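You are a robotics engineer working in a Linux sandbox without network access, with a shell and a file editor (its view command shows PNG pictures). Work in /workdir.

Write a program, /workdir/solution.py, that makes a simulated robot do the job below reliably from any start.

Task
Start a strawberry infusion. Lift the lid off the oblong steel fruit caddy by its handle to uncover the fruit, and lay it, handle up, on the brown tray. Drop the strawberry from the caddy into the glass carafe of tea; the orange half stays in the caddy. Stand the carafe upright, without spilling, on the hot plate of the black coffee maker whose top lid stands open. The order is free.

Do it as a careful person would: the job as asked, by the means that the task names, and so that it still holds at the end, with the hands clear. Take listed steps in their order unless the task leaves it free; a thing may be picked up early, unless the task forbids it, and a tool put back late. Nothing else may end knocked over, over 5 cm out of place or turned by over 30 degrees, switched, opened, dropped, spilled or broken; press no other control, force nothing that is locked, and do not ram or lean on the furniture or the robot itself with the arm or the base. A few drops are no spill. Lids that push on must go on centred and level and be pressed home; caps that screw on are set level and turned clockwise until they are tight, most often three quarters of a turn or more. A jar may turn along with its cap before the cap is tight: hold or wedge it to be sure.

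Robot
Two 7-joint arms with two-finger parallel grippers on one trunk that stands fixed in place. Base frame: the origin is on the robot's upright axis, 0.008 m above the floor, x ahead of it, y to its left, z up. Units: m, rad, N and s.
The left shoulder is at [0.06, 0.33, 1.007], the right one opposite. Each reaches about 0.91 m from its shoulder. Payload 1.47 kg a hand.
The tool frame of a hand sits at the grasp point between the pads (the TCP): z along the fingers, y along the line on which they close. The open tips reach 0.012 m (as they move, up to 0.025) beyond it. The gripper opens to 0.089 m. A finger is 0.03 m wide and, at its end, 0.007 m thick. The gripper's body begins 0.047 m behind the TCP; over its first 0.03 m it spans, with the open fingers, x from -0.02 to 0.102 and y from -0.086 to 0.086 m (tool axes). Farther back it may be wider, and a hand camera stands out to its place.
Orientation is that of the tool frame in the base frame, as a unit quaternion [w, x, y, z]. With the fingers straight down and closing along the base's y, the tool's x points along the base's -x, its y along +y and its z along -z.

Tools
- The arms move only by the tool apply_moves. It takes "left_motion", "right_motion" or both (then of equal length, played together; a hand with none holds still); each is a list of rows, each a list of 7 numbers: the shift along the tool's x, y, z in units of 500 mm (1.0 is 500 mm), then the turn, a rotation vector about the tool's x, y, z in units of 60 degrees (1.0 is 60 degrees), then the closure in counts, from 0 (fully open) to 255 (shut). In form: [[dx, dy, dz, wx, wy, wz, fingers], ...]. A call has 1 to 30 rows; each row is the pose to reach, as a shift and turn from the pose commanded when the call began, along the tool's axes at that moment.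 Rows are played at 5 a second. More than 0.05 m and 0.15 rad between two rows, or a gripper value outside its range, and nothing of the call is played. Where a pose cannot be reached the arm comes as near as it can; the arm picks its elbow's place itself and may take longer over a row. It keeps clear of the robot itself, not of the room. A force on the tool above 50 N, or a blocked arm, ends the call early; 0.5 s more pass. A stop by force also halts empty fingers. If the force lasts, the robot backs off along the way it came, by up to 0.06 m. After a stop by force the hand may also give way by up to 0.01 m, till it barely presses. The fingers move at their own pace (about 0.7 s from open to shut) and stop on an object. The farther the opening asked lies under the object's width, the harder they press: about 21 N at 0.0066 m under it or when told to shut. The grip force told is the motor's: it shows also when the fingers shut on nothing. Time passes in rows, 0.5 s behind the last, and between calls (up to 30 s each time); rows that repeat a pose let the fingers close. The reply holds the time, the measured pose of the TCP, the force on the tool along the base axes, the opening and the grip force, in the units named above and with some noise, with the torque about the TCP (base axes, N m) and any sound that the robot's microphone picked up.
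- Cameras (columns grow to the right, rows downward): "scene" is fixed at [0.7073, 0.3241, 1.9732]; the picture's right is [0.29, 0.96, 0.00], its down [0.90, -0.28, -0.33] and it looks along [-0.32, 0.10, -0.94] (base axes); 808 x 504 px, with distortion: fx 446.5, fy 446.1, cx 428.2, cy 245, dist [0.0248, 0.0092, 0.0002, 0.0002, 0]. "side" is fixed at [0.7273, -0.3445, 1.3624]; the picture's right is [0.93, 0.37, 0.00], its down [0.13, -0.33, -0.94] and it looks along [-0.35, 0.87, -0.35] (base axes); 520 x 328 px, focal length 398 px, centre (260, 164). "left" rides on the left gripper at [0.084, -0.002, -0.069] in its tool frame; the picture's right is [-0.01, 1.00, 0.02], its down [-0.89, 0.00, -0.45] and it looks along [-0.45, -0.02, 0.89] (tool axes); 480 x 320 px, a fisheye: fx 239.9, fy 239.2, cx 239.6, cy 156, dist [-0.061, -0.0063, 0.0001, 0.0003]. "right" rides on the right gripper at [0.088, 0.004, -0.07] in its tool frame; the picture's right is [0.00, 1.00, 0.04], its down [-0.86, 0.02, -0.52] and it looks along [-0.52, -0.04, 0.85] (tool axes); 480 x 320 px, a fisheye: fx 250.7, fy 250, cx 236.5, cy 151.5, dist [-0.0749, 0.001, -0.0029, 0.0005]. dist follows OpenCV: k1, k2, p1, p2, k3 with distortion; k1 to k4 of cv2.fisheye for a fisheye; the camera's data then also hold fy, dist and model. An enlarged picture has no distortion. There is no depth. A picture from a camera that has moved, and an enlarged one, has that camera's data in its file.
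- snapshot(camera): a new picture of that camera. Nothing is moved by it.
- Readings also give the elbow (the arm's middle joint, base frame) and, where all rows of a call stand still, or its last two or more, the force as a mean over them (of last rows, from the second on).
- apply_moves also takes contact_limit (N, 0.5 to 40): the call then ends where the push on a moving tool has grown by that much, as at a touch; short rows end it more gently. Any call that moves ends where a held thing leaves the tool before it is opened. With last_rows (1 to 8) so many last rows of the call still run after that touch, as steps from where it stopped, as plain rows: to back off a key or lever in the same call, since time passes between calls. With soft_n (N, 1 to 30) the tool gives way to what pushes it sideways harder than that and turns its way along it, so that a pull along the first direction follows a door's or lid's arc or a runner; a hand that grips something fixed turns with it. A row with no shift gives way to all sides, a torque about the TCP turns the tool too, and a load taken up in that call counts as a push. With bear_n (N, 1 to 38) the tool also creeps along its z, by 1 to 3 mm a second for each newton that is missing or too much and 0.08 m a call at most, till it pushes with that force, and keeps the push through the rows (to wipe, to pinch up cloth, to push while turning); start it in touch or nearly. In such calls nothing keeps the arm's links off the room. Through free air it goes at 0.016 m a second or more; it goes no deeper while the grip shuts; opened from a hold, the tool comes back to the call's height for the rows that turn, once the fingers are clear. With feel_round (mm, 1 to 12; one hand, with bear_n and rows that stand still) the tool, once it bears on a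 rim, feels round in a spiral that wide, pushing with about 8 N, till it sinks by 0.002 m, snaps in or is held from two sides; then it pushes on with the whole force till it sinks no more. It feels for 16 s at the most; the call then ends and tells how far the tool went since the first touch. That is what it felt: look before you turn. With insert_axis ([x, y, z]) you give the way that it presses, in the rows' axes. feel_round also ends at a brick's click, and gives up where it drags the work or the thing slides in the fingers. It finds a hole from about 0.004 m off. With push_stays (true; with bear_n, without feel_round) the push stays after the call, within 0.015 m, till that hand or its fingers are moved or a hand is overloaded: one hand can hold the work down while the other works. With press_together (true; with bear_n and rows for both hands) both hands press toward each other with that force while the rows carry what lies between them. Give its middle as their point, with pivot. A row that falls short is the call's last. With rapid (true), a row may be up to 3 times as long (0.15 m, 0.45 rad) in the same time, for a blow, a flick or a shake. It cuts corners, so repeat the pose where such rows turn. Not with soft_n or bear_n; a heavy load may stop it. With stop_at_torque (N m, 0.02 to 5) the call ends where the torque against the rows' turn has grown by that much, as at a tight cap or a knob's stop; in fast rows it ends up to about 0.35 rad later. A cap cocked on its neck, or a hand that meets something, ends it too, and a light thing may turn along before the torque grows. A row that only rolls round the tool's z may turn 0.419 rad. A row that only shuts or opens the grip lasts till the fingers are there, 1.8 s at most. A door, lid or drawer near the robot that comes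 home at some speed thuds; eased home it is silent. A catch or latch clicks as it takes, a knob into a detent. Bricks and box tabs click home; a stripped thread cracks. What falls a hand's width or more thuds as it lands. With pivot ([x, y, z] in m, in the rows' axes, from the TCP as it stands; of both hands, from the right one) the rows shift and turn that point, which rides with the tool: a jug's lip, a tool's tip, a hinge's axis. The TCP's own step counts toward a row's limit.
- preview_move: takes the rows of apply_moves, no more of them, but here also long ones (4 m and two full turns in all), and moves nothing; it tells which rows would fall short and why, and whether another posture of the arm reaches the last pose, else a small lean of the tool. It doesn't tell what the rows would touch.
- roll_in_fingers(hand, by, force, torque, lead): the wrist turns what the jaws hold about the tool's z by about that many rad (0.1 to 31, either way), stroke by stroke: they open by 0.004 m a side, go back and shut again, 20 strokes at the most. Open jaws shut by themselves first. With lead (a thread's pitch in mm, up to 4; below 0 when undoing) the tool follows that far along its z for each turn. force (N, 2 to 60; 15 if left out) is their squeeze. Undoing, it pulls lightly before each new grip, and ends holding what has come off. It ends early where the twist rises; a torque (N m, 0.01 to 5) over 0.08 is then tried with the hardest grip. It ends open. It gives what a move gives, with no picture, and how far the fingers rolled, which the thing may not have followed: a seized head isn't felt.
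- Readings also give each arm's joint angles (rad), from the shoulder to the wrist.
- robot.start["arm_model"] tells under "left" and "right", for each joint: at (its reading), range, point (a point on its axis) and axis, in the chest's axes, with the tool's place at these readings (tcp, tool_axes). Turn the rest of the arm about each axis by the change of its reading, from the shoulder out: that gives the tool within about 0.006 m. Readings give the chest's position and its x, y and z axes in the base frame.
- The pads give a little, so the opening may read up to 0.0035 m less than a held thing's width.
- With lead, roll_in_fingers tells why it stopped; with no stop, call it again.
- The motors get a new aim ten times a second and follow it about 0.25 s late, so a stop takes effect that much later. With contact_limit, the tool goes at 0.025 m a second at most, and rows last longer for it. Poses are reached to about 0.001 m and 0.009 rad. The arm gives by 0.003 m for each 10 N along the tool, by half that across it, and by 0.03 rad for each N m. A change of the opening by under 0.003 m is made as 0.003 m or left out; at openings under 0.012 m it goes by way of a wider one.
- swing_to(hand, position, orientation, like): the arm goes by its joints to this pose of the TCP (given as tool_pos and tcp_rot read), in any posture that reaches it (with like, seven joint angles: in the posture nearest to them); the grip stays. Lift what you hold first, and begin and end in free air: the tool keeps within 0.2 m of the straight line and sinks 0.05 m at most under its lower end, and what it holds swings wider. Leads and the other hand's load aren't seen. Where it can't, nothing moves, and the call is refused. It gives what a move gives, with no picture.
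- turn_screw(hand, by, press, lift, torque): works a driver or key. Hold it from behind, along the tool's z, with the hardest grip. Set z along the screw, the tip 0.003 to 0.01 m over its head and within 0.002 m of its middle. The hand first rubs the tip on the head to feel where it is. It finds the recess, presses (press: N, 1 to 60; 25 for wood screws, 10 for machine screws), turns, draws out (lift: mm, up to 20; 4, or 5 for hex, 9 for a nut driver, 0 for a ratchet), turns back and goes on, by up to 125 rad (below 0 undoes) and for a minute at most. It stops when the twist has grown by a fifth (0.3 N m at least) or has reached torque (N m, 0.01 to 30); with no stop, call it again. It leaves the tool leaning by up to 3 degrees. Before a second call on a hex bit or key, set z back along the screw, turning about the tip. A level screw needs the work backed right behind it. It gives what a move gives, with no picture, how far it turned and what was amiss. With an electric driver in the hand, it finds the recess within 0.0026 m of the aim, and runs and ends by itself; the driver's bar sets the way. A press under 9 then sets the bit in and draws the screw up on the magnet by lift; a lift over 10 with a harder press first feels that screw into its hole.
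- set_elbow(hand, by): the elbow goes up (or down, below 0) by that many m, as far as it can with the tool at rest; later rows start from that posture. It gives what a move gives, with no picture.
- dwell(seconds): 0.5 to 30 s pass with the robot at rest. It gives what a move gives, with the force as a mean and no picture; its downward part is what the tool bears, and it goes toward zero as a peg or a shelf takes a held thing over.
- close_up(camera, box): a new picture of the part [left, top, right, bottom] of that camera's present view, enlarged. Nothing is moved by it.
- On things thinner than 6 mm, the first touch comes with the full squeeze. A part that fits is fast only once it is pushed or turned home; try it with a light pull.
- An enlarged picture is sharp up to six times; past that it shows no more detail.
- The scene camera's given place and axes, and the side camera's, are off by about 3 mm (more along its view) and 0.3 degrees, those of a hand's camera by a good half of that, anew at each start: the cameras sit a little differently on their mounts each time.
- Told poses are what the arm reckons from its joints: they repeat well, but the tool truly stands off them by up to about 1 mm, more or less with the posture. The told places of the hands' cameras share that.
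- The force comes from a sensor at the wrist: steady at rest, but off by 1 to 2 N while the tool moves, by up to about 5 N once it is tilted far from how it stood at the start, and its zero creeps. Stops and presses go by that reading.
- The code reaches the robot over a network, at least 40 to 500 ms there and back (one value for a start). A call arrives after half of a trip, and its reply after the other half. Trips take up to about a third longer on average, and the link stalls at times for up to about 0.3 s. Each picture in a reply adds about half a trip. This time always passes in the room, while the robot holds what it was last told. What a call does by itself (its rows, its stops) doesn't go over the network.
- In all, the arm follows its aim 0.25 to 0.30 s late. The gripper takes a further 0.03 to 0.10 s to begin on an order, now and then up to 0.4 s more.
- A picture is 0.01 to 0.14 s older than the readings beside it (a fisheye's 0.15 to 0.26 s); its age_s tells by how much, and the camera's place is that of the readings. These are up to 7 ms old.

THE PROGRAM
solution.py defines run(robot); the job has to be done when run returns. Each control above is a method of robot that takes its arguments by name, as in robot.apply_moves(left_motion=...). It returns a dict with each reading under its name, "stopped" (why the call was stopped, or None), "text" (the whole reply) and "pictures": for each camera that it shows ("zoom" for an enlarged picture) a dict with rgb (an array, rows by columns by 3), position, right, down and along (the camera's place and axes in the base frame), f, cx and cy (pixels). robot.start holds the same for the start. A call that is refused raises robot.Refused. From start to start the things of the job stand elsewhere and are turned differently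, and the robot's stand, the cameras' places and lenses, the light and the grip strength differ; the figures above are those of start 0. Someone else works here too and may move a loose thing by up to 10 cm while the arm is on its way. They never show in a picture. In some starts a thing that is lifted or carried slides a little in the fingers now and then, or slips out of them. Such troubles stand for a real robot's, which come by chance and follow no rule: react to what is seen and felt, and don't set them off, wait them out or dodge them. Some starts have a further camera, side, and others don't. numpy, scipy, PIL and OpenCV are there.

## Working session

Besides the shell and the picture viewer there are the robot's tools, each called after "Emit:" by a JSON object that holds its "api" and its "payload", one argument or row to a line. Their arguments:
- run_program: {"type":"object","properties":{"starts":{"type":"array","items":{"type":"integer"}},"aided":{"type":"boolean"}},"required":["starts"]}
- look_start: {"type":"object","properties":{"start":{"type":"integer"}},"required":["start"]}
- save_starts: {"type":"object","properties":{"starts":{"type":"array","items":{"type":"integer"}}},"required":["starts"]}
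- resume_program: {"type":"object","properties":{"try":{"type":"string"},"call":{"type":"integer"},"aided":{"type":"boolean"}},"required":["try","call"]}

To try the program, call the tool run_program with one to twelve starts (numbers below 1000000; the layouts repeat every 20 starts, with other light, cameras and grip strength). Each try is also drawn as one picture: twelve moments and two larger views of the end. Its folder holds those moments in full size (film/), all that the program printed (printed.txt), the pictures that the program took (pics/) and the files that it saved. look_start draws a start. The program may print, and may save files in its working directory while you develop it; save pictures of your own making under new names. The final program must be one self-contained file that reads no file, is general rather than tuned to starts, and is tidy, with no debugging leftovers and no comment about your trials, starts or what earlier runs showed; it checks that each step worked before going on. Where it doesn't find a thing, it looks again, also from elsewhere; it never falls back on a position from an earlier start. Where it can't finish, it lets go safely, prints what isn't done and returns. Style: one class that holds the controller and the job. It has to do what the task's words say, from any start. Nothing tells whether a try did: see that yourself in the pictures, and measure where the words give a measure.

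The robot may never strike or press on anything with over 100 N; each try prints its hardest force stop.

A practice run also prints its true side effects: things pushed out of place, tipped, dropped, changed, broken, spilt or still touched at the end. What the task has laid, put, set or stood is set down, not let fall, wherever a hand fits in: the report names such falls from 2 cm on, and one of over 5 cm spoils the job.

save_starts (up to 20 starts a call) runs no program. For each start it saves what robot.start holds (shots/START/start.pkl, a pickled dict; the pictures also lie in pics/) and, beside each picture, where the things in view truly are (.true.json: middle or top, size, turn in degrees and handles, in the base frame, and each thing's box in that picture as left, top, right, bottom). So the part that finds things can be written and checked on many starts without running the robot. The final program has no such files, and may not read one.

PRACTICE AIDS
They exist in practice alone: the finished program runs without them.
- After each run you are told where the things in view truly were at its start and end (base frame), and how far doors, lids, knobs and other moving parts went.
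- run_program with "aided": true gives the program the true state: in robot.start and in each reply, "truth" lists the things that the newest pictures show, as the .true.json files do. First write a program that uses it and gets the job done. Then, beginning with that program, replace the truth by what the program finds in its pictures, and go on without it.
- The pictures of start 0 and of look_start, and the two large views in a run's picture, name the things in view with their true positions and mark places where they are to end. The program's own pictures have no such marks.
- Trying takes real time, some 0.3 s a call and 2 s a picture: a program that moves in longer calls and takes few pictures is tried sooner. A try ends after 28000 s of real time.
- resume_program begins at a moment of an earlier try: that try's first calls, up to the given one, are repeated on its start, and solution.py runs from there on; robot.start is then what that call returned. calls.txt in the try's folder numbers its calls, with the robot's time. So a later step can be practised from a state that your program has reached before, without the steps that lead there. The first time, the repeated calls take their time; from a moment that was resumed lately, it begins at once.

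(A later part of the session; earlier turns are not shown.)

```bash
cd /workdir; cat src/6_job.py
```

```text
    # ------------------------------------------------------------------ holding things

    def riding(self, places, grip, grip_rot):
        """Ways of a tool that comes in, holds a thing at each of its places, and draws back."""
        turns = self.axes(places)
        pos, rot = places[..., :3] + (turns @ grip[..., None])[..., 0], turns @ grip_rot
        back = pos - self.APPROACH * rot[..., 2]
        return (np.concatenate([back[:, :1], pos, back[:, -1:]], 1),
                np.concatenate([rot[:, :1], rot, rot[:, -1:]], 1))

    def begin_hold(self, hand, kind, gaps, lift_out=0.0):
        """Note how the thing between the open fingers lies in them, and how to let it go again."""
        tare = self.steady_force(hand)
        (pos, rot), place = self.pose(hand), self.places[kind]
        self.load = SimpleNamespace(
            hand=hand, kind=kind, gaps=gaps, tare=tare, foot=(place[:3] - pos) @ rot,
            facing=self.heading(place[3]) @ rot, opening=self.opening[hand], lift_out=lift_out,
            trail=[], height=pos[2])

    def take_handle(self, hand, kind, way, opening, gaps):
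        """Grip a handle at the second pose of a way; `gaps` are the bounds of its thickness."""
        self.go_to(hand, *way[0], opening)
        if not self.in_reach(hand, way[1:-1]):
            raise RuntimeError(f"the way of the {kind} is out of reach")
        self.still_there(hand, kind, 0.02)
        if self.feel_to(hand, *way[1]) > 0.004:
            self.move(hand, way[:1], speed=0.05)
            raise RuntimeError(f"the fingers met something on their way to the {kind}")
        self.begin_hold(hand, kind, gaps)
        self.set_fingers(hand, 0)
        if not self.holding():
            raise RuntimeError(f"the fingers missed the {kind}")

    def holding(self):
        load = self.load
        if load.kind == "strawberry":
            self.tighten(load.hand, load.gaps[0])
        return load.gaps[0] < self.gap(load.hand) < load.gaps[1] and self.grip_force(load.hand) > 1.5

    def carry(self, way, slack=0.0, **how):
        """Take the load along a way, to within `slack` of its end, and note the way back."""
        hand, kind = self.load.hand, self.load.kind
        self.handled.add(kind)
        for _ in range(3):
            way = [self.pose(hand), *way]
            arrived = self.move(hand, way[1:], **how)
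            slid = "held thing" in (self.readings["stopped"] or "")
            corners = np.array([pos for pos, _ in way])
            spans = np.linalg.norm(corners - self.pose(hand)[0], axis=1)
            detours = spans[:-1] + spans[1:] - np.linalg.norm(np.diff(corners, axis=0), axis=1)
            passed = len(way) - 1 if arrived else detours.argmin() + 1
            self.load.trail += way[:passed]
            if not self.holding():
                raise RuntimeError(f"the {kind} slipped out of the fingers")
            if arrived or spans[-1] < slack:
                return
            if not slid:
                break
            way = way[passed:]
        raise RuntimeError(f"something is in the way of the {kind}")

    def may_rest(self, height):
        """Note that the load can be set down straight below, with the tool at this height."""
        self.load.trail, self.load.height = [], height

    def weight(self):
        """How much of the load the hand bears."""
        return (self.load.tare - self.steady_force(self.load.hand))[2]

    def set_down(self):
        """Take the load back to where it can rest, and lower it until it is borne."""
        load = self.load
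        self.move(load.hand, load.trail[::-1], speed=0.05)
        pos, rot = self.pose(load.hand)
        lowest = np.r_[pos[:2], load.height - (0 if load.kind == "strawberry" else 0.012)]
        for _ in range(4):
            if self.move(load.hand, [(lowest, rot)], speed=0.01, contact_limit=3.5) or self.weight() < 1:
                break

    def release(self):
        """Open the fingers, take them away, and note where the load was left."""
        load, self.load = self.load, None
        pos, rot = self.pose(load.hand)
        foot, facing = pos + rot @ load.foot, rot @ load.facing
        highest = self.counter + max(self.RESTS.get(load.kind, [(0, 0)]))[0]
        self.places[load.kind] = np.r_[foot[:2], min(foot[2], highest), np.arctan2(facing[1], facing[0]), 0]
        self.set_fingers(load.hand, load.opening)
        back = pos - (0.03 if load.lift_out else self.APPROACH) * rot[:, 2]
        self.move(load.hand, [(back, rot), (back + load.lift_out * UP, rot)], speed=0.06)

    def let_go(self):
        """Leave whatever is held standing safely."""
        if self.load and self.holding():
            self.set_down()
        if self.load:
            self.release()

    # ------------------------------------------------------------------ the lid

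    def lid_track(self, short):
        """Places of the lid, low over all that is in its way, to `short` of the tray's middle."""
        lid, tray = self.places["lid"], self.places["tray"]
        x, y, _ = self.to_local(tray, lid[:3])
        track = np.array([self.beside(tray, *spot) for spot in
                          [(x, y), (x, y / 2), *((along, 0) for along in np.linspace(x, -short, 12))]])
        track[:, 3] = lid[3] + self.wrap(tray[3] - lid[3], np.pi) * np.minimum(np.arange(14) / 2, 1)
        sheet = self.choices(np.linspace(-1, 1, 9), np.linspace(-1, 1, 16), [0]).T * np.r_[self.LID_HALF, 0]
        lifts = np.arange(0.03, 0.2, 0.005)
        free = self.clearance(self.to_world(track, sheet) + lifts[:, None, None, None] * UP,
                              ("lid",)).min(2) > 0.019
        need = np.pad(np.where(free.any(0), lifts[free.argmax(0)], self.CADDY_HEIGHT + 0.02), 1)
        track[:, 2] = self.counter + np.max([need[:-2], need[1:-1], need[2:]], 0)
        track[:3, 2] = np.maximum(track[:3, 2], lid[2] + 0.02)
        ends = np.tile(track[-1], (2, 1))
        ends[:, 2] = self.counter + self.TRAY_FLOOR + np.array([0.02, 0])
        return np.vstack([lid, lid + (0, 0, 0.015, 0, 0), track, ends])

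    def plan_lid(self, hand):
        """Costs and ways from the lid's handle to the tray; the hand leans to reach farther."""
        tracks = np.array([self.lid_track(short) for short in (0, 0.01, 0.02, 0.03, 0.04)])
        which, lean, side = self.choices(range(5), np.arange(-42, 43, 3) * DEG, (-90 * DEG, 90 * DEG))
        grip_rot = self.aim(side, lean)
        depth = np.minimum(0.019, (0.024 - 0.02 * np.abs(np.sin(lean))) / np.cos(lean))
        grip = self.LID_BAR * UP - (self.finger_reach(0.02) - depth)[:, None] * grip_rot[..., 2]
        pos, rot = self.riding(tracks[which.astype(int)], grip[:, None], grip_rot[:, None])
        cost = self.effort(hand, pos, rot, 0.026, 0.005, ("lid", "tray", "counter"))
        return cost + 0.15 * which + 0.5 * lean ** 2, pos, rot

    def lay_lid(self):
        """Tell whether the lid lies on the tray; where it doesn't, take it there."""
        tray = self.sight_tray()
        self.locate("lid")
        self.assume_caddy()
        corners = self.choices((-1, 1), (-1, 1), [0]).T * np.r_[self.LID_HALF, 0]
        corners = self.to_local(tray, self.to_world(self.places["lid"], corners))
        if (np.abs(corners) < np.r_[self.TRAY_HALF - 0.005, 0.025]).all():
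            return True
        for hand in self.nearest_hands(tray):
            cost, pos, rot = self.plan_lid(hand)
            if np.isfinite(cost).any():
                break
        best = self.cheapest(cost, "to take the lid to the tray")
        way = list(zip(pos[best], rot[best]))
        self.take_handle(hand, "lid", way, 0.026, (0.003, 0.012))
        self.carry(way[2:6], speed=0.07)
        self.carry(way[6:-2], speed=0.1)
        self.may_rest(way[-2][0][2])
        self.let_go()
        return False

    # ------------------------------------------------------------------ the carafe

    def carafe_room(self, places, ignore=()):
        """How far the carafe would be from other things at each of the places."""
        ring = self.heading(np.arange(0, 360, 30) * DEG)
        shell = np.vstack([.065 * ring + .045 * UP, .058 * ring + .085 * UP, .05 * ring + .134 * UP,
                           [(.105, 0, .04), (.115, 0, .08), (.10, 0, .125)]])
        return self.clearance(self.to_world(places, shell), ("carafe", "counter", *ignore)).min(-1)

    def plan_carrying(self, hand, tracks, grip, grip_rot):
        """Costs and ways of carrying the carafe along tracks of places, each in its own grip."""
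        pos, rot = self.riding(tracks, grip[:, None], grip_rot[:, None])
        cost = self.effort(hand, pos, rot, 0.03, 0.006, ("carafe",))
        room = self.carafe_room(tracks, ("maker",))
        cost[room.min(1) < np.minimum(room[:, 0] - 0.004, 0.015)] = np.inf
        return cost, pos, rot

    def docking_track(self, start, yaw):
        """Places of the carafe up to the maker, over its base and, lower again, under its filter."""
        maker = self.places["maker"]

        def station(distance, height):
            return np.r_[self.beside(maker, -distance, 0)[:2], self.counter + height, yaw, 0]

        low, high = self.PLATE_HEIGHT + 0.004, self.PLATE_HEIGHT + 0.012
        end = station(0, self.PLATE_HEIGHT)
        if self.apart(start, maker) < 0.09:
            return [start, *np.linspace(start + (0, 0, 0.004, 0, 0), station(0, low), 8), end]
        entry = np.clip(self.apart(start, maker), 0.175, 0.19)
        return [start, *np.linspace(start + (0, 0, self.LIFT, 0, 0), station(entry, self.LIFT), 4),
                station(entry, high), station(0.10, high), station(0.075, low), station(0, low), end]

    def plan_docking(self, hand, starts, turns):
        """Costs, as (start, choice), and ways of taking the carafe onto the hot plate.

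        The hand comes level from either side and hooks one finger through the handle.
        """
        which, turn, side = self.choices(range(len(starts)), turns, (-90 * DEG, 90 * DEG))
        tracks = np.array([self.docking_track(start, start[3] + by)
                           for start, by in zip(starts[which.astype(int)], turn)])
        grip_rot = self.aim(0, 90 * DEG, side)
        cost, pos, rot = self.plan_carrying(hand, tracks, self.HANDLE_BAR - 0.006 * grip_rot[..., 2], grip_rot)
        return (cost + 0.2 * np.abs(turn)).reshape(len(starts), -1), pos, rot

    def plan_staging(self, hand, dropper):
        """Costs and ways of standing the carafe before the maker, ready to dock and to drop into.

        The carafe is taken from above: by its handle, or by its rim where that is out of reach.
        """
        start, maker = self.places["carafe"], self.places["maker"]
        distance, aside, yaw = self.choices((0.19, 0.23), np.array([-10, 10, 30]) * DEG,
                                            np.arange(-180, 180, 15) * DEG)
        stages = np.tile(start, (len(yaw), 1))
        stages[:, :2] = maker[:2] - distance[:, None] * self.heading(maker[3] + aside)[:, :2]
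        stages[:, 3] += self.wrap(maker[3] + np.pi + yaw - start[3])
        docking = self.plan_docking(self.nearest_hands(maker)[0], stages, [0])[0].min(1)
        unturned = np.abs(self.wrap(yaw - yaw[docking.argmin()]))
        drawback = np.minimum(docking, 2 + unturned) + 100 * np.maximum(0.04 - self.carafe_room(stages), 0)
        drawback += 40 * np.maximum(self.apart(stages, self.shoulder(dropper)) - 0.78, 0)
        which, around, side = self.choices(np.argsort(drawback)[:60], np.r_[0, 60:301:60] * DEG, (0, np.pi))
        which, by_rim = which.astype(int), around > 0
        tracks = np.linspace(start, stages[which], 6, axis=1)[:, [0, *range(6), 5]]
        tracks[:, 1:-1, 2] += self.LIFT
        grip = np.where(by_rim[:, None], 0.048 * self.heading(around) + 0.132 * UP, self.HANDLE_BAR - 0.006 * UP)
        cost, pos, rot = self.plan_carrying(hand, tracks, grip, self.aim(around + side + by_rim * 90 * DEG))
        return cost + drawback[which] + 2.5 * by_rim, pos, rot

    def move_carafe(self, hand, cost, pos, rot, what):
        """Grip and lift the carafe for the cheapest of some ways; give the rest of that way."""
        best = self.cheapest(cost, what)
        way = list(zip(pos[best], rot[best]))
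        self.take_handle(hand, "carafe", way, 0.03, (0.004, 0.018))
        self.carry(way[2:3], speed=0.025)
        self.check_carafe()
        return way[3:-1]

    def check_carafe(self):
        """Make sure that the carafe hangs free in the hand, over the bare counter."""
        self.may_rest(self.load.height)
        if self.weight() < 3.8:
            raise RuntimeError("the carafe has sunk in the fingers")

    def stage_carafe(self, hand, dropper):
        """Turn and shift the carafe on the counter."""
        way = self.move_carafe(hand, *self.plan_staging(hand, dropper), "to turn the carafe")
        self.carry(way[:-1], speed=0.07, spin=0.5)
        self.may_rest(way[-1][0][2])
        self.let_go()

    def stand_carafe(self):
        """Tell whether the carafe stands on the hot plate; where it doesn't, take it a step on."""
        self.locate_carafe()
        carafe, maker = self.places["carafe"], self.places["maker"]
        if self.apart(carafe, maker) < 0.013:
            return True
        hand = self.nearest_hands(maker)[0]
        (cost,), pos, rot = self.plan_docking(hand, carafe[None], np.arange(-60, 61, 10) * DEG)
        if not cost.min() < (np.inf if "carafe" in self.handled else 0.9):
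            self.stage_carafe(hand, hand)
            return False
        way = self.move_carafe(hand, cost, pos, rot, "to the hot plate")
        for leg, speed in ((way[:3], 0.05), (way[3:4], 0.03)):
            self.carry(leg, speed=speed, spin=0.4)
            self.check_carafe()
        self.carry(way[4:-1], slack=0.04, speed=0.025, contact_limit=8)
        self.may_rest(way[-1][0][2])
        self.let_go()
        return False

    # ------------------------------------------------------------------ the strawberry

    def find_strawberry(self):
        """Look into the caddy and, if the strawberry is not there, all over the counter."""
        views = self.locate("caddy")
        caddy = self.places["caddy"]
        orange, score = self.fit_orange(views, caddy, 0.17)
        if score > 0.5:
            self.places["orange"] = orange
        berry, score = self.recognise("strawberry", views, caddy, 0.17)
        if score > self.SCORES["strawberry"][1]:
            self.places["strawberry"] = berry
        else:
            self.locate("strawberry")

    def plan_pick(self, hand, opening):
        """The least cost and its way of getting the fingers round the strawberry from above."""
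        berry = self.places["strawberry"]
        middle = berry[:3] + self.BERRY[2] * UP
        yaw, lean, toward = self.choices(np.arange(0, 360, 15) * DEG, np.array([0, 5, 10, 16, 22, 28]) * DEG,
                                         self.bearing(hand, middle) + np.arange(0, 360, 45) * DEG)
        rot = self.aim(yaw, lean, toward)
        askew, sideways = np.abs(rot[..., 1] @ self.heading(berry[3])), np.abs(rot[:, 2, 1])
        droop = 0.016 * np.abs(rot[:, 2, 0]) + (opening / 2 + 0.007) * sideways
        depth = (self.BERRY[2] - 0.003 - droop) / np.cos(lean)
        grip = middle - (self.finger_reach(0.03) - depth)[:, None] * rot[..., 2]
        near = grip - 0.03 * rot[..., 2]
        pos = np.stack([near + 0.10 * UP, near + 0.03 * UP, near, (near + grip) / 2, grip], 1)
        cost = self.effort(hand, pos, rot[:, None], opening, 0.002, ("counter", "tray"))
        cost += 0.8 * askew ** 2 + 150 * np.maximum(0.009 - depth, 0)
        best = cost.argmin()
        return cost[best], [(point, rot[best]) for point in pos[best, ::2]]

    def plan_drop(self, hand, start, held):
        """Poses with the strawberry, `held` in the tool frame, over and in the carafe's mouth."""
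        mouth = self.places["carafe"][:3] + self.RIM_HEIGHT * UP
        toward, side, lean, height = self.choices(
            self.bearing(hand, mouth) + np.arange(-90, 91, 30) * DEG, (0, np.pi),
            np.arange(0, 56, 11) * DEG, (-0.005, 0.005, 0.02))
        rot = self.aim(toward + side, lean, toward)
        low = mouth + height[:, None] * UP - rot @ held
        pos = np.stack([np.broadcast_to(start[0], low.shape), low + (0.07 - height[:, None]) * UP, low], 1)
        rot = np.stack([np.broadcast_to(start[1], rot.shape), rot, rot], 1)
        cost = self.effort(hand, pos, rot, 0.048, 0.003) + 8 * height + 0.3 * lean
        cost[(rot[:, 0, :, 0] * rot[:, 1, :, 0]).sum(1) < -0.5] = np.inf
        best = self.cheapest(cost, "to the carafe's mouth")
        return list(zip(pos[best], rot[best]))[1:]

    def tighten(self, hand, least):
        """Close the fingers in their smallest steps until they press, down to an opening."""
        while self.grip_force(hand) <= 1.5 and self.opening[hand] > least:
            self.set_fingers(hand, self.opening[hand] - 0.0032)

    def take_strawberry(self, hand, way, opening):
        """Grip the strawberry just over what it lies on, too gently to dent it, and lift it clear."""
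        above, near, (grip, rot) = way
        self.go_to(hand, *above, opening)
        self.still_there(hand, "strawberry", 0.008)
        if self.feel_to(hand, *near) or self.feel_to(hand, grip + 0.014 * rot[:, 2], rot, 0.008) > 0.024:
            height = max(self.pose(hand)[0][2], near[0][2])
            self.move(hand, [(np.r_[near[0][:2], height], rot), above], speed=0.06)
            raise RuntimeError("the fingers met something on their way to the strawberry")
        grip = self.pose(hand)[0] + 0.003 * UP
        self.move(hand, [(grip + 0.001 * UP, rot)])
        self.move(hand, [(grip, rot)])
        self.begin_hold(hand, "strawberry", (0.021, 0.044), lift_out=0.08)
        width = 2 * self.BERRY[0]
        while self.grip_force(hand) < 3 and width > 0.021:
            # Steps finer than the fingers make by themselves go by way of a wider opening.
            self.set_fingers(hand, width + 0.0052, width)
            width -= 0.0008 if self.grip_force(hand) > 0.35 else 0.0014
        for lift in (0.002, 0.004, 0.008):
            self.carry([(grip + lift * UP, rot)])
        self.carry([near, (above[0] + 0.04 * UP, rot)], speed=0.08)

    def drop_strawberry(self):
        """Tell whether the strawberry is in the tea; where it isn't, drop it in."""
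        views = self.locate_carafe()
        if "strawberry" in self.handled and max(map(self.strawberry_in_tea, views)) > 0.3:
            return True
        self.find_strawberry()
        carafe, opening = self.places["carafe"], 2 * self.BERRY[0] + 0.009
        hands = self.nearest_hands(carafe)
        costs, ways = zip(*(self.plan_pick(hand, opening) for hand in hands))
        too_far = np.array([self.apart(carafe, self.shoulder(hand)) > 0.85 for hand in hands])
        best = self.cheapest(costs + 1.5 * too_far, "to the strawberry")
        hand, way = hands[best], ways[best]
        if too_far[best]:
            self.stage_carafe(hands[0], hand)
            return False
        held = (self.places["strawberry"][:3] + self.BERRY[2] * UP - way[-1][0]) @ way[-1][1]
        hover, low = self.plan_drop(hand, way[0], held)
        self.take_strawberry(hand, way, opening)
        for _ in range(4):
            self.carry([hover], speed=0.12)
            seen, score = self.fit("carafe", [self.picture(hand)], self.places["carafe"], 0.12, 50 * DEG)
            if score < 0.3:
                break
            if self.apart(seen, self.places["carafe"]) < 0.013:
                self.carry([low], slack=0.012, speed=0.025, contact_limit=4)
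                self.load.lift_out = 0.04
                self.release()
                return False
            self.places["carafe"] = seen
            hover, low = self.plan_drop(hand, hover, held)
        raise RuntimeError("the carafe's mouth is not under the strawberry")

    # ------------------------------------------------------------------ the job

    def achieve(self, step, rounds):
        """Repeat a step until it finds its work done; tell whether it did."""
        for _ in range(rounds):
            try:
                try:
                    if step():
                        return True
                finally:
                    self.let_go()
            except (RuntimeError, self.robot.Refused) as trouble:
                print(f"Trouble: {trouble}.")
        return False

    def run(self):
        steps = {"laying the lid on the tray": (self.lay_lid, 6),
                 "dropping the strawberry into the carafe": (self.drop_strawberry, 7),
                 "standing the carafe on the hot plate": (self.stand_carafe, 9)}
        surveyed = self.achieve(self.survey, 2)
        undone = [name for name, step in steps.items() if not (surveyed and self.achieve(*step))]
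        for hand in self.HANDS:
            self.rest(hand)
        print(f"Not done: {'; '.join(undone)}." if undone else "The infusion is started.")
```

```bash
cd /workdir; cat src/4_see.py src/5_fit.py src/5b_fruit.py src/5c_find.py
```

```text
    # ------------------------------------------------------------------ cameras

    def in_tool_frame(self, hand, view):
        """A hand's present view, with the camera's place and axes told in the tool frame."""
        pos, rot = self.pose(hand)
        axes = {key: view[key] @ rot for key in ("right", "down", "along")}
        return {**view, **axes, "position": (view["position"] - pos) @ rot}

    @staticmethod
    def project(view, points):
        """Pixel columns and rows at which points show in a view."""
        offset = points - view["position"]
        x, y, depth = (offset @ view[key] for key in ("right", "down", "along"))
        k = view.get("dist")
        if view.get("model") == "fisheye":
            radius = np.hypot(x, y) + 1e-12
            angle = np.arctan2(radius, depth)
            scale = angle * np.polyval([k[3], k[2], k[1], k[0], 1], angle ** 2) / radius
        else:
            scale = 1 / np.maximum(depth, 1e-3)
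            if k is not None:
                scale = scale * np.polyval([k[4], k[1], k[0], 1], (x * x + y * y) * scale ** 2)
        return np.stack([view["cx"] - 0.5 + view["f"] * x * scale,
                         view["cy"] - 0.5 + view.get("fy", view["f"]) * y * scale], -1)

    def picture(self, camera, middle=None, radius=0.0):
        """A new picture; with `middle`, an enlarged one of the ball of `radius` round it."""
        view, shift = self.cameras[camera], self.camera_shifts[camera]
        if camera in self.HANDS:
            self.call("dwell", seconds=0.5)
            pos, rot = self.pose(camera)
            view, shift = self.mounts[camera], rot @ shift
            middle = None if middle is None else (middle - pos) @ rot
        box = np.zeros(4, int)
        if middle is not None:
            centre = self.project(view, middle)
            reach = radius / np.linalg.norm(middle - view["position"])
            if view.get("model") == "fisheye":
                reach = np.arctan(reach * 2 ** 0.5) / 2 ** 0.5
            reach *= view["f"]
            size = view["rgb"].shape[1::-1]
            box = np.clip([centre - reach, centre + reach], 0, size).astype(int).ravel()
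        if min(box[2:] - box[:2]) > 20:
            view = self.call("close_up", camera=camera, box=box.tolist())["pictures"]["zoom"]
        else:
            view = self.call("snapshot", camera=camera)["pictures"][camera]
        return {**view, "position": view["position"] + shift}

    def calibrate(self, hand):
        """Refine where a hand's camera sits by where its open fingers show."""
        view = self.picture(hand, self.pose(hand)[0], 0.085)
        seen = self.in_tool_frame(hand, view)
        seen["position"] -= self.camera_shifts[hand]
        self.finger_views[hand].append(seen)
        place, score = self.fit("fingers", self.finger_views[hand], np.zeros(5), 0, 0, (0.005, 0, 0))
        if score > 0.3 and np.linalg.norm(place[:3]) < 0.008:
            self.camera_shifts[hand] = -place[:3]

    def plan_look(self, hand, middle, distance, pitches, toward):
        """Costs and pairs of poses from which a hand's camera sees a point from two sides."""
        mount = self.mounts[hand]
        sight = self.unit(mount["along"] - 0.17 * mount["down"])
        across = self.unit(np.cross(sight, X))
        to_tool = np.array([np.cross(across, sight), across, sight])
        pitch, aside, roll, far = self.choices(np.array(pitches) * DEG, (0, -25 * DEG, 25 * DEG),
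                                               np.arange(-180, 180, 30) * DEG, (1, 1.25))
        frames = (self.aim(toward + aside, pitch, toward + aside)[:, None]
                  @ self.turn(X + 0.4 * Y, [-15 * DEG, 15 * DEG]) @ self.turn(UP, roll)[:, None])
        rot = frames @ to_tool
        pos = middle - distance * far[:, None, None] * frames[..., 2] - rot @ mount["position"]
        cost = self.effort(hand, pos, rot, self.OPEN, 0.035) + 0.15 * self.random.random(len(pos))
        cost += 2 * np.abs(pitch - pitch[0]) + 0.5 * np.abs(aside) + 2 * far + 0.05 * np.abs(roll)
        return cost, pos, rot

    def look(self, middle, radius, distance, pitches, toward=None):
        """Two pictures of a spot, taken from different sides by the nearest hand that can."""
        for hand in self.nearest_hands(middle):
            cost, pos, rot = self.plan_look(hand, middle, distance, pitches,
                                            self.bearing(hand, middle) if toward is None else toward)
            if np.isfinite(cost).any():
                break
        best = self.cheapest(cost, "to look closely")
        views = []
        for pose in zip(pos[best], rot[best]):
            self.go_to(hand, *pose, self.OPEN)
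            if len(self.finger_views[hand]) < 4:
                self.calibrate(hand)
            views.append(self.picture(hand, middle, radius))
        return views

    # ------------------------------------------------------------------ fitting outlines

    @staticmethod
    def stroke(corners, count, edge=0.0, dark=0.0, red=0.0, busy=0.0, tube=0.0):
        """Samples along a line: position, direction, offset to a tube's side, and cue weights."""
        corners = np.array(corners, float)
        run = np.r_[0, np.cumsum(np.linalg.norm(np.diff(corners, axis=0), axis=1))]
        stations = (np.arange(count) + 0.5) * run[-1] / count
        here, ahead = (np.transpose([np.interp(stations + lead, run, column) for column in corners.T])
                       for lead in (0, 0.001))
        sides = [-tube, tube] if tube else [0]
        weights = np.array([edge, dark, red, busy]) / count / len(sides)
        return np.vstack([np.c_[here, ahead - here, np.tile([side, *weights], (count, 1))]
                          for side in sides])

    def oblong(self, half_x, half_y, radius, height, middle=0.0):
        """A level rectangle with rounded corners, as a closed line."""
        quarters = [radius * self.heading(np.linspace(0, 90, 10) * DEG + index * 90 * DEG)
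                    + (middle + sign_x * (half_x - radius), sign_y * (half_y - radius), height)
                    for index, (sign_x, sign_y) in enumerate([(1, 1), (-1, 1), (-1, -1), (1, -1)])]
        return np.vstack([*quarters, quarters[0][0]])

    def draw_outlines(self):
        """What each kind of thing looks like: its edges, and where it is dark or reddish."""
        stroke, oblong = self.stroke, self.oblong

        def ring(radius, height):
            return oblong(radius, radius, radius, height)

        flank = np.array([(.08, .042, .03), (.03, .0745, .03), (-.04, .0745, .03), (-.058, .069, .03),
                          (-.069, .057, .03), (-.073, .04, .03)])
        base = [stroke(ring(.058, .034), 36, edge=.3), stroke(ring(.045, .034), 8, dark=.3),
                stroke([*flank, *flank[::-1] * (1, -1, 1)], 40, edge=.3),
                stroke([(0, .11, 0), (-.13, .09, 0), (-.13, -.09, 0), (0, -.11, 0)], 8, dark=-.3)]
        handle = [(.056, 0, .121), (.088, 0, .121), (.100, 0, .110), (.108, 0, .082), (.099, 0, .046)]
        bar = [(0, -.0475, .008), (0, -.0475, .024), (0, -.040, self.LID_BAR),
               (0, .040, self.LID_BAR), (0, .0475, .024), (0, .0475, .008)]
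        finger = np.array([(-.014, .0444, -.024), (-.014, .0444, .011), (.014, .0444, .011),
                           (.014, .0515, .011), (.014, .0535, -.024)])
        outlines = {
            "fingers": [stroke(finger * (1, side, 1), 50, edge=.5) for side in (-1, 1)],
            "maker": base + [stroke(ring(.065, .286), 36, edge=.7), stroke(ring(.05, .286), 8, dark=.3),
                             stroke(ring(.051, .286) + .13 * X, 24, edge=.3),
                             stroke(ring(.03, .286) + .13 * X, 8, dark=-.3)]
            + [stroke([(.045, y, .279), (.11, y, .279)], 4, edge=.08, tube=.005) for y in (-.052, .052)],
            "shut maker": base + [stroke(oblong(.11, .04, 0, .31, .046), 8, dark=.2)],
            "carafe": [stroke(ring(self.RIM_RADIUS, self.RIM_HEIGHT), 36, edge=.3),
                       stroke(ring(.050, .106), 30, edge=.2), stroke(ring(.049, .116), 12, dark=.2),
                       stroke(handle, 16, edge=.5, tube=.007), stroke(handle, 8, dark=.2),
                       stroke(ring(.085, .09), 10, dark=-.4), stroke(ring(.025, .05), 8, red=.3),
                       stroke(ring(.10, .05), 8, red=-.3)],
            "lid": [stroke(oblong(*self.LID_HALF, 0, .004), 80, edge=.6),
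                    stroke(bar, 20, edge=.4, tube=.004), stroke(bar, 15, busy=.5),
                    stroke(oblong(.045, .085, .03, .006), 20, busy=-.5)],
            "caddy": [stroke(oblong(.072, .137, .022, self.CADDY_HEIGHT), 70, edge=.6),
                      stroke(oblong(.090, .160, 0, self.CADDY_HEIGHT), 60, edge=.4)],
            "tray": [stroke(oblong(*self.TRAY_HALF, .03, .018), 90, edge=1),
                     stroke(oblong(*self.TRAY_HALF - .02, 0, .01), 16, red=.5),
                     stroke(oblong(*self.TRAY_HALF + .025, 0, .01), 16, red=-.5)],
        }
        return {kind: np.vstack(strokes) for kind, strokes in outlines.items()}

    @staticmethod
    def cues(view, blur):
        """A picture as edge directions at doubled angles, darkness and redness, blurred by pixels."""
        def smooth(image, sigma):
            return cv2.GaussianBlur(image, (0, 0), sigma)

        known = view.setdefault("cues", {})
        if not known:
            rgb = smooth(view["rgb"].astype(np.float32), 1.0)
            dx, dy = (cv2.Sobel(np.log(rgb + 15), -1, *order) / 8 for order in ((1, 0), (0, 1)))
            xx, yy, xy = (dx * dx).mean(2), (dy * dy).mean(2), (dx * dy).mean(2)
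            edges = np.dstack([xx - yy, 2 * xy]) / (smooth(xx + yy, 2.5) + 1e-4)[..., None] / 2
            red, green = rgb[..., 0], rgb[..., 1]
            tints = [np.log(110 / (rgb.max(2) + 1)) / 1.5, 7 * (red - green) / (red + green + 20),
                     1 - 1 / (1 + smooth(xx + yy, 1.0) / 6e-4)]
            known[0] = np.dstack([edges - smooth(edges, 4), *np.clip(tints, 0, 1)])
            known["ridges"] = known[0].copy()
            known["ridges"][..., :2] *= ((known[0][..., :2] * edges).sum(2) > 0.04)[..., None]
        blur = int(blur)
        if blur not in known:
            gain = np.hypot(1, blur)
            known[blur] = smooth(known["ridges"], blur) * np.float32([gain, gain, 1, 1, 1])
        return known[blur]

    def match(self, outline, views, states, slack):
        """How well an outline lies on the views in each state (x, y, z, yaw, tilt, growth)."""
        scores = np.zeros(len(states))
        for view, first in itertools.product(views, range(0, len(states), 2000)):
            part = states[first:first + 2000]
            turns = self.axes(part).swapaxes(1, 2)
            points = part[:, None, :3] + outline[:, :3] @ turns * (1 + part[:, 5, None, None])
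            pixels = self.project(view, points)
            along = self.unit(self.project(view, points + outline[:, 3:6] @ turns) - pixels)
            zoom = view["f"] / np.linalg.norm(points - view["position"], axis=-1)
            pixels += (zoom * outline[:, 6])[..., None] * along[..., ::-1] * (-1, 1)
            field = self.cues(view, slack * view["f"] / np.linalg.norm(
                states[:, :3].mean(0) + outline[:, 2].mean() * UP - view["position"]))
            seen = cv2.remap(field, pixels.astype(np.float32), None, cv2.INTER_LINEAR)
            x, y = along[..., 0], along[..., 1]
            edge = np.clip(seen[..., 0] * (y * y - x * x) - seen[..., 1] * 2 * x * y, -1, 1)
            scores[first:first + 2000] += edge @ outline[:, 7] + np.tensordot(seen[..., 2:], outline[:, 8:])
        return scores / len(views)

    def fit(self, kind, views, guess, reach, swivel, loose=(0, 0, 0)):
        """The best place and score of a thing within `reach` and `swivel` of a guess.

        `loose` tells how far off its height, tilt and size may be.
        """
        outline = self.outlines[kind]
        lever = np.hypot(outline[:, 0], outline[:, 1]).max()
        steps, yaws = (np.arange(-(span // step), span // step + 1) * step
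                       for span, step in ((reach, 0.014), (swivel, max(swivel / 12.1, 9.9 * DEG))))
        grid = np.stack(np.meshgrid(steps, steps, 0, yaws, 0, 0), -1).reshape(-1, 6)
        states = grid[np.hypot(grid[:, 0], grid[:, 1]) <= reach] + np.r_[guess, 0]
        if len(states) > 5000:
            states = states[np.argsort(self.match(outline[::5], views, states, 0.008))[-5000:]]
        states = states[np.argsort(-self.match(outline, views, states, 0.007))]
        seeds = []
        while len(states) and len(seeds) < 12:
            seeds.append(states[0])
            states = states[np.abs((states - states[0]) * (1, 1, 0, lever, 0, 0)).max(1) > 0.02]
        seeds = np.array(seeds)
        spread = np.array([0.008, 0.008, loose[0], 0.01 / lever, *loose[1:]])
        for slack, keep in ((0.005, 6), (0.0025, 3), (0.0012, 2), (0.0005, 1)):
            shape = np.tile(np.diag(spread * slack / 0.005), (len(seeds), 1, 1))
            for _ in range(6):
                tries = seeds[:, None] + self.random.normal(size=(len(seeds), 80, shape.shape[1])) @ shape
                scores = self.match(outline, views, tries.reshape(-1, 6), slack).reshape(len(seeds), -1)
                elite = np.take_along_axis(tries, np.argsort(scores)[:, -12:, None], 1)
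                seeds, shape = elite.mean(1), (elite - seeds[:, None]) / 12 ** 0.5
            scores = self.match(outline, views, seeds, max(slack, 0.001))
            seeds = seeds[np.argsort(-scores)[:keep]]
        return seeds[0, :5], scores.max()

    # ------------------------------------------------------------------ finding fruit

    def tints(self, view, centre, reach):
        """A level millimetre grid round a point, and how red and how yellow it shows in a view."""
        logs = np.log(cv2.GaussianBlur(view["rgb"].astype(np.float32), (0, 0), 1.0) + 8)
        tints = -np.diff(logs, axis=2)
        tints -= np.median(tints[logs[..., 1] >= np.percentile(logs[..., 1], 35)], 0)
        steps = np.arange(-reach, reach, 0.001)
        grid = centre[:3] + np.concatenate(np.meshgrid(steps, steps, 0), -1)
        seen = cv2.remap(tints, self.project(view, grid).astype(np.float32), None, cv2.INTER_LINEAR)
        return grid, seen[..., 0], seen[..., 1]

    @staticmethod
    def blob(grid, mask, radius):
        """The point at which a mask is most like a lone disc, and how like it is (up to 1)."""
        steps = np.arange(-round(1800 * radius), round(1800 * radius) + 1) / 1000
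        distance = np.hypot(*np.meshgrid(steps, steps)) / radius
        disc, surround = distance < 1, (distance > 1.3) & (distance < 1.8)
        likeness = cv2.filter2D(mask.astype(np.float32), -1, disc / disc.sum() - surround / surround.sum())
        return grid.reshape(-1, 3)[likeness.argmax()], likeness.max()

    def fit_strawberry(self, views, foot, reach):
        """Place, with the yaw toward its leaves, and score of the strawberry outside the carafe."""
        flesh = leaves = 0
        for view in views:
            grid, red, yellow = self.tints(view, foot[:3] + self.BERRY[2] * UP, reach)
            to_tea = self.places["carafe"][:3] + 0.04 * UP - view["position"]
            clear = np.linalg.norm(np.cross(self.unit(grid - view["position"]), to_tea), axis=-1) > 0.065
            flesh += clear * (red - 0.7 * np.maximum(yellow, 0) > 0.5) / len(views)
            leaves += (yellow - red > 0.3) * (red < 0)
        middle, score = self.blob(grid, flesh, self.BERRY[2])
        near = np.linalg.norm(grid - middle, axis=-1) < 1.3 * self.BERRY[0]
        body = grid[near & (flesh >= 0.5)][:, :2] - middle[:2]
        if len(body) < 50:
            return np.r_[foot[:3], 0, 0], 0.0
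        hull = cv2.moments(cv2.convexHull(np.float32(1000 * body)))
        middle = middle + np.array([hull["m10"], hull["m01"], 0]) / max(hull["m00"], 1) / 1000
        stalk = (grid - middle)[near].T @ leaves[near]
        return np.r_[middle[:2], foot[2], np.arctan2(stalk[1], stalk[0]), 0], score

    def fit_orange(self, views, foot, reach):
        peel = 0
        for view in views:
            grid, red, yellow = self.tints(view, foot[:3] + 0.015 * UP, reach)
            peel += (red > 0.25) * (yellow > np.maximum(0.35, 0.7 * red)) / len(views)
        middle, score = self.blob(grid, peel, 0.034)
        return np.r_[middle[:2], foot[2], 0, 0], score

    def strawberry_in_tea(self, view):
        """How clearly a view shows a spot in the tea that is pinker than the tea (up to 1)."""
        middle = self.places["carafe"][:3] + 0.035 * UP
        grid, red, yellow = self.tints(view, middle, 0.08)
        tea = (np.linalg.norm(grid - middle, axis=-1) < 0.06) & (red > 0.5)
        if not tea.any():
            return 0.0
        return self.blob(grid, tea & (yellow < np.median(yellow[tea]) - 0.25), 0.010)[1]

    # ------------------------------------------------------------------ finding things

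    def recognise(self, kind, views, guess, reach, swivel=np.pi):
        """The best place and score of a thing, over all the ways in which it may rest."""
        if kind == "strawberry":
            return self.fit_strawberry(views, np.r_[guess[:2], self.counter + self.CADDY_FLOOR], reach)
        if kind in ("lid", "caddy", "tray"):
            swivel = min(swivel, np.pi / 2)
        stereo, fits = len(views) > 1, []
        for height, tilt in self.RESTS.get(kind, [(0, 0)])[:None if kind in self.handled else 1]:
            loose = (0.015 if tilt else 0.008 * stereo,
                     0.15 if tilt else 0.04 * (stereo and kind == "lid" and kind in self.handled),
                     0.05 * (kind == "tray"))
            resting = np.r_[guess[:2], self.counter + height, guess[3], tilt]
            fits.append(self.fit(kind, views, resting, reach, swivel, loose))
        return max(fits, key=lambda fit: fit[1])

    def overviews(self):
        """Pictures of the whole counter: by the scene camera, then by the hands from three sides."""
        for hand in self.HANDS:
            self.rest(hand)
        yield [self.picture("scene")]
        sideways = self.heading(self.bearing(self.nearest_hands(self.middle)[0], self.middle) + 90 * DEG)
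        for aside in (0, 0.25, -0.25):
            yield self.look(self.middle + aside * sideways, 0.6, 0.5, (35, 45, 55))

    def sightings(self, kind):
        """Rough places of a thing, from one overview after the other."""
        for views in self.overviews():
            place, score = self.recognise(kind, views, np.r_[self.middle, 0, 0], 0.65)
            if score > self.SCORES[kind][0]:
                yield place
        raise RuntimeError(f"the {kind} is nowhere to be seen")

    def locate(self, kind):
        """Measure a thing's place from close by, looking first where it last was; give the views."""
        known = [self.places[kind]] if kind in self.places else []
        for guess in itertools.chain(known, self.sightings(kind)):
            for _ in range(3):
                maker = guess if kind == "maker" else self.places["maker"]
                at_maker = self.apart(guess, maker) < 0.13
                height, *optics = self.LOOKS["plate" if at_maker and kind == "carafe" else kind]
                views = self.look(guess[:3] + height * UP, *optics, maker[3] if at_maker else None)
                place, score = self.recognise(kind, views, guess, 0.14, np.pi / (6 if kind == "maker" else 1))
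                if score < self.SCORES[kind][1]:
                    break
                self.places[kind] = place
                if self.apart(place, guess) < 0.05:
                    return views
                guess = place

    def still_there(self, hand, kind, tolerance):
        """Make sure by a hand's camera that a thing has not been moved since it was measured.

        A doubt that a new measurement has not borne out is not raised again.
        """
        place, views = self.places[kind], [self.picture(hand)]
        seen, _ = (self.recognise(kind, views, place, 0.13) if kind == "strawberry"
                   else self.fit(kind, views, place, 0.11, 40 * DEG))
        doubted, self.doubted = self.doubted, None
        if self.apart(seen, place) > tolerance and (doubted is None or self.apart(doubted, place) > 0.005):
            self.doubted = place
            raise RuntimeError(f"the {kind} seems to have been moved")

    def locate_carafe(self):
        """Measure the carafe's place, and with it the counter's height; give the views."""
        views = self.locate("carafe")
        carafe = self.places["carafe"]
        raised = self.PLATE_HEIGHT * (self.apart(carafe, self.places["maker"]) < 0.09)
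        self.counter = (self.counter + carafe[2] - raised) / 2
        carafe[2] = self.counter + raised
        return views

    def sight_tray(self):
        """Find the tray, with its x pointing to the back of the counter."""
        tray, back = next(self.sightings("tray")), self.places["maker"][3]
        tray[3] = back + self.wrap(tray[3] - back, np.pi)
        self.places["tray"] = tray
        return tray

    def assume_caddy(self):
        """Take the caddy to be under its lid as long as that has not been lifted."""
        if "lid" not in self.handled:
            self.places["caddy"] = self.places["lid"] - (0, 0, self.CADDY_HEIGHT, 0, 0)

    def survey(self):
        """Find the things of the job, the counter's height and what the arms must keep clear of."""
        for kind in ("maker", "carafe", "lid"):
            self.places[kind] = next(self.sightings(kind))
        self.assume_caddy()
        tray, maker = self.sight_tray(), self.places["maker"]
        far_end = np.sign(self.to_local(maker, tray[:3])[1])
        self.fixtures = [("out of view", self.beside(tray, 0.08, 0.47 * far_end))]
        scene = [self.picture("scene", maker[:3], 0.45)]
        for side in (-0.24, 0.24):
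            place, score = self.fit("shut maker", scene, self.beside(maker, 0, side), 0.07, 10 * DEG)
            if score > 0.33 and self.apart(place, maker) > 0.16:
                self.fixtures.append(("shut maker", place))
        self.locate("carafe")
        self.locate("maker")
        maker = self.places["maker"]
        self.counter = maker[2]
        seen, _ = self.fit("maker", scene, maker, 0.015, 0)
        if self.apart(seen, maker) < 0.025:
            self.camera_shifts["scene"] += maker[:3] - seen[:3]
        return True
```

```bash
cd /workdir; cat dev/trace.py dev/x2.py dev/build.sh dev/tail.py dev/ev.py dev/show.py dev/sum.py dev/cara.sh
```

```text
import pickle, time, builtins
np.set_printoptions(precision=3,suppress=True,linewidth=200)
LINES=[]
def say(*a): LINES.append(' '.join(map(str,a)))
def print(*a): say('##',*a); builtins.print(*a)
NAMES={'maker':'front coffee maker hot plate','lid':'pan lid','tray':'serving tray','carafe':'coffee carafe','caddy':'food pan','orange':'orange half','strawberry':'strawberry'}
class Dev(Infusion):
    def __init__(s,robot):
        s.T={}; s.log=[]; s.upd(robot.start); super().__init__(robot)
    def true(s,kind):
        t=s.T.get(NAMES.get(kind))
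        if not t: return None
        a=t['yaw']*DEG
        if kind=='maker': return np.r_[np.array(t['top'])-0.034*UP,a+np.pi/2,0]
        p=np.array(t['centre']); p[2]=t['foot_top_z'][0]
        if kind=='carafe': a+=np.pi; p-=0.023*s.heading(a)
        if kind=='tray': a-=np.pi/2
        return np.r_[p,a,t['tilt']*DEG]
    def upd(s,r):
        for t in r.get('truth') or []:
            o=s.T.get(t['name'])
            if o and 'centre' in t and np.linalg.norm(np.subtract(t['centre'],o['centre']))>0.005 and not (s.load and s.load.kind in t['name']) and not (t['name']=='strawberry' and 'strawberry' in s.handled):
                say('## MOVED',s.readings['time_s'],t['name'],(1000*np.subtract(t['centre'],o['centre'])).round(),t['yaw']-o['yaw'],'hands',[round(float(np.linalg.norm(s.pose(h)[0]-o['centre'])),2) for h in s.HANDS])
            s.T[t['name']]=t
    def call(s,control,**kw):
        try: r=super().call(control,**kw)
        except s.robot.Refused as e: say('## REFUSED',control,e); raise
        s.upd(r); h=kw.get('hand') or ('left' if 'left_motion' in kw else 'right')
        if control in('swing_to','apply_moves'):
            say('  .%.1f'%r['time_s'],control[:5],h[0],len(kw.get(h+'_motion',[])),s.pose(h)[0],'F',r[h+'_contact_force'],'gap',s.gap(h),r[h+'_gripper_force'],'q',s.joints(h).round(2),('dq %.2f'%np.abs(s.joints(h)-kw['like']).max()) if 'like' in kw else '')
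        if r['stopped']: say('  STOP',r['stopped'][:75])
        for k in r:
            if 'reach' in k or 'sound' in k or 'hear' in k: say('  NOTE',k,r[k])
        return r
    def rec(s,tag,views,**kw):
        s.log.append(dict(tag=tag,views=[{k:(cv2.imencode('.png',x)[1] if k=='rgb' else x) for k,x in v.items() if k in ('rgb','position','right','down','along','f','fy','cx','cy','dist','model')} for v in views],T=dict(s.T),poses={h:s.pose(h) for h in s.HANDS},opening=dict(s.opening),places={k:v.copy() for k,v in s.places.items()},fixtures=s.fixtures,counter=s.counter,joints={h:s.joints(h) for h in s.HANDS},**kw))
    def judged(s,kind,views,r,args):
        how='scene' if views[0]['position'][2]>1.8 else 'near' if views[0].get('model')=='fisheye' else 'close'
        t=s.true(kind); e=None
        if t is not None:
            a=s.heading(t[3]); x=1000*(r[0][:3]-t[:3]); e=np.r_[x@a,x@np.cross(UP,a),x[2],s.wrap(r[0][3]-t[3],np.pi*(1 if kind in('lid','tray','caddy') else 2))/DEG].round(1)
        say('fit',kind,how,r[0],'score %.2f'%r[1],'err',e); s.rec(kind+' '+how,views,place=r[0].copy(),score=r[1],err=e,args=args); return r
    def fit(s,kind,views,*a): return s.judged(kind,views,super().fit(kind,views,*a),a)
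    def fit_strawberry(s,views,*a): return s.judged('strawberry',views,super().fit_strawberry(views,*a),a)
    def strawberry_in_tea(s,v): r=super().strawberry_in_tea(v); say('tea %.2f'%r); return r
    def state(s,tag):
        l=s.load; t=s.true(l.kind); p,R=s.pose(l.hand)
        say(tag,l.kind,'gap',s.gap(l.hand),'grip',s.grip_force(l.hand),*(['tcp',(1000*(p-t[:3])@s.turn(UP,t[3])).round(1),'tilt',round(t[4]/DEG),'z',round(1000*(t[2]-s.true('maker')[2])),'off',(1000*s.to_local(s.true('maker'),t[:3])[:2]).round()] if t is not None else []))
    def weight(s): r=super().weight(); s.state('sag %.1f'%r); return r
    def carry(s,*a,**k):
        s.state('carry from'); super().carry(*a,**k)
    def set_down(s): s.state('set_down'); super().set_down()
    def release(s): s.state('release'); super().release()
    def feel_to(s,*a): r=super().feel_to(*a); say('feel %.4f'%r); return r
    def cheapest(s,cost,what): say('plan',what,'%.2f'%np.min(cost),np.argmin(cost)); return super().cheapest(cost,what)
    def plan_docking(s,h,starts,turns):
        r=super().plan_docking(h,starts,turns)
        if len(starts)==1: say('plan dock',r[0].min().round(2),r[0].argmin())
        return r
def run(robot):
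    d=Dev(robot)
    try: d.run()
    except Exception:
        import traceback; print('CRASH',traceback.format_exc())
    finally: pickle.dump(d.log,open('log.pkl','wb')); say('cpu',time.process_time()); open('trace.txt','w').write('\n'.join(LINES)+'\n')
class Dev(Dev):
    def locate_carafe(s): s.call('dwell',seconds=.5); s.places['carafe']=s.true('carafe')*[1,1,1,1,0]
    def check_carafe(s):
        super().check_carafe(); h=s.load.hand; p,R=s.pose(h)
        if abs(R[2,2])<.5 and p[2]>s.load.height+.035:
            s.rec('hook',[s.picture(h),s.picture('scene',p,.2)])
            for i in range(5):
                s.carry([(p+.06*s.heading(s.places['maker'][3]+2),s.turn(UP,-.3)@R),(p,R)],speed=.07,spin=.5); super().check_carafe()
    def run(s):
        for h in s.HANDS: s.rest(h)
        s.picture('scene')
        for k in ('maker','lid','tray','carafe'): s.places[k]=s.true(k)
        m=s.places['maker']; s.counter=m[2]; s.assume_caddy(); s.fixtures=[('shut maker',s.beside(m,-.045,.225))]
        print(s.achieve(s.stand_carafe,5))
# build.sh [final | extra dev file]
cd /workdir
if [ "$1" = final ]; then cat src/*.py dev/tail.py > solution.py; else cat src/*.py dev/trace.py $1 > solution.py; fi
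python3 -c "import solution"; python3 -m pyflakes solution.py 2>/dev/null

def run(robot):
    Infusion(robot).run()
import os; os.environ['OMP_NUM_THREADS']='1'; os.environ['OPENBLAS_NUM_THREADS']='1'
from data import *
import time, types
cv2.setNumThreads(1)
S=types.ModuleType('S'); exec(''.join(open('/workdir/src/'+f).read() for f in sorted(os.listdir('/workdir/src')) if f.endswith('.py')),S.__dict__)
DEG=S.DEG; UP=Z
class R: start=start(0)
d=S.Infusion(R)
PER={'lid':np.pi,'tray':np.pi,'caddy':np.pi}
def err(kind,st,t):
    a=u(np.degrees(t[3])); e=st[:3]-t[:3]
    return np.r_[1000*e@a,1000*e@np.cross(Z,a),1000*e[2],d.wrap(st[3]-t[3],PER.get(kind,2*np.pi))/DEG]
def draw(kind,v,st,gamma=0.6):
    o=d.outlines[kind]; o=o[o[:,7]>0]; Rm=d.turn(UP,st[3])@d.turn(S.Y,st[4]); im=(255*(v['rgb'][...,::-1]/255.)**gamma).astype(np.uint8).copy()
    for p in d.project(v,st[:3]+o[:,:3]@Rm.T*(1+st[5])): cv2.circle(im,tuple(int(x) for x in np.clip(p*16,-1e5,1e5)),20,(0,255,0),-1,cv2.LINE_AA,4)
    return im
def pmap(f,xs):
    import multiprocessing as mp
    with mp.Pool(os.cpu_count()) as p: return p.map(f,xs)
from lib import *
# show.py cols W gamma tags(comma or all) dirs...
cols,W,g,tags=int(sys.argv[1]),int(sys.argv[2]),float(sys.argv[3]),sys.argv[4]
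ims=[];lab=[]
for d in sys.argv[5:]:
    for e in log(d,None if tags=='all' else tags.split(',')):
        for v in e['views']: ims.append(v['rgb'][...,::-1].copy()); lab.append(d.split('start')[-1]+' '+e['tag'])
mont(ims,cols,W,gamma=g,labels=lab)
import sys,glob,re,numpy as np
np.set_printoptions(precision=1,suppress=True,linewidth=200)
D=sorted(sum((glob.glob('/workdir/runs/%s_*'%p) for p in sys.argv[1].split(',')),[])); F={}
for d in D:
    try: L=open(d+'/trace.txt').read().split('\n')
    except FileNotFoundError: continue
    odd=[l[3:110] for l in L if l.startswith('##') and 'infusion is started' not in l]
    if odd: print(d.split('/')[-1],' | '.join(odd))
    prev=None
    for l in L:
        m=re.match(r'fit ([a-z ]+) \[.*score (\S+) err (.*)',l)
        if not m: prev=None; continue
        row=[float(m[2])]+([float(x) for x in m[3][1:-1].split()] if m[3]!='None' else [np.nan]*4)+[d.split('start')[-1]]
        if prev==m[1] and 'fingers' not in l: F[m[1]][-1]=max(F[m[1]][-1],row)
        else: F.setdefault(m[1],[]).append(row)
        prev=m[1]
if len(sys.argv)>2:
  for k in sorted(F):
    A=np.array([r[:5] for r in F[k]]); E=A[~np.isnan(A[:,1]),1:]
    print('%-17s'%k,len(A),'score %.2f(%s) %.2f'%(A[:,0].min(),F[k][A[:,0].argmin()][5],np.median(A[:,0])),*(['med',np.median(E,0),'sd',1.48*np.median(abs(E-np.median(E,0)),0),'max',abs(E).max(0)] if len(E) else []))
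grep -E "carafe gap|^##|STOP.*left the" $1/trace.txt | awk '/^carry from/ && last ~ /^sag/ {last=$0; next} {last=$0; print}' | sed 's/carafe gap [0-9.]* //; s/Trouble: //' | cut -c1-90
```

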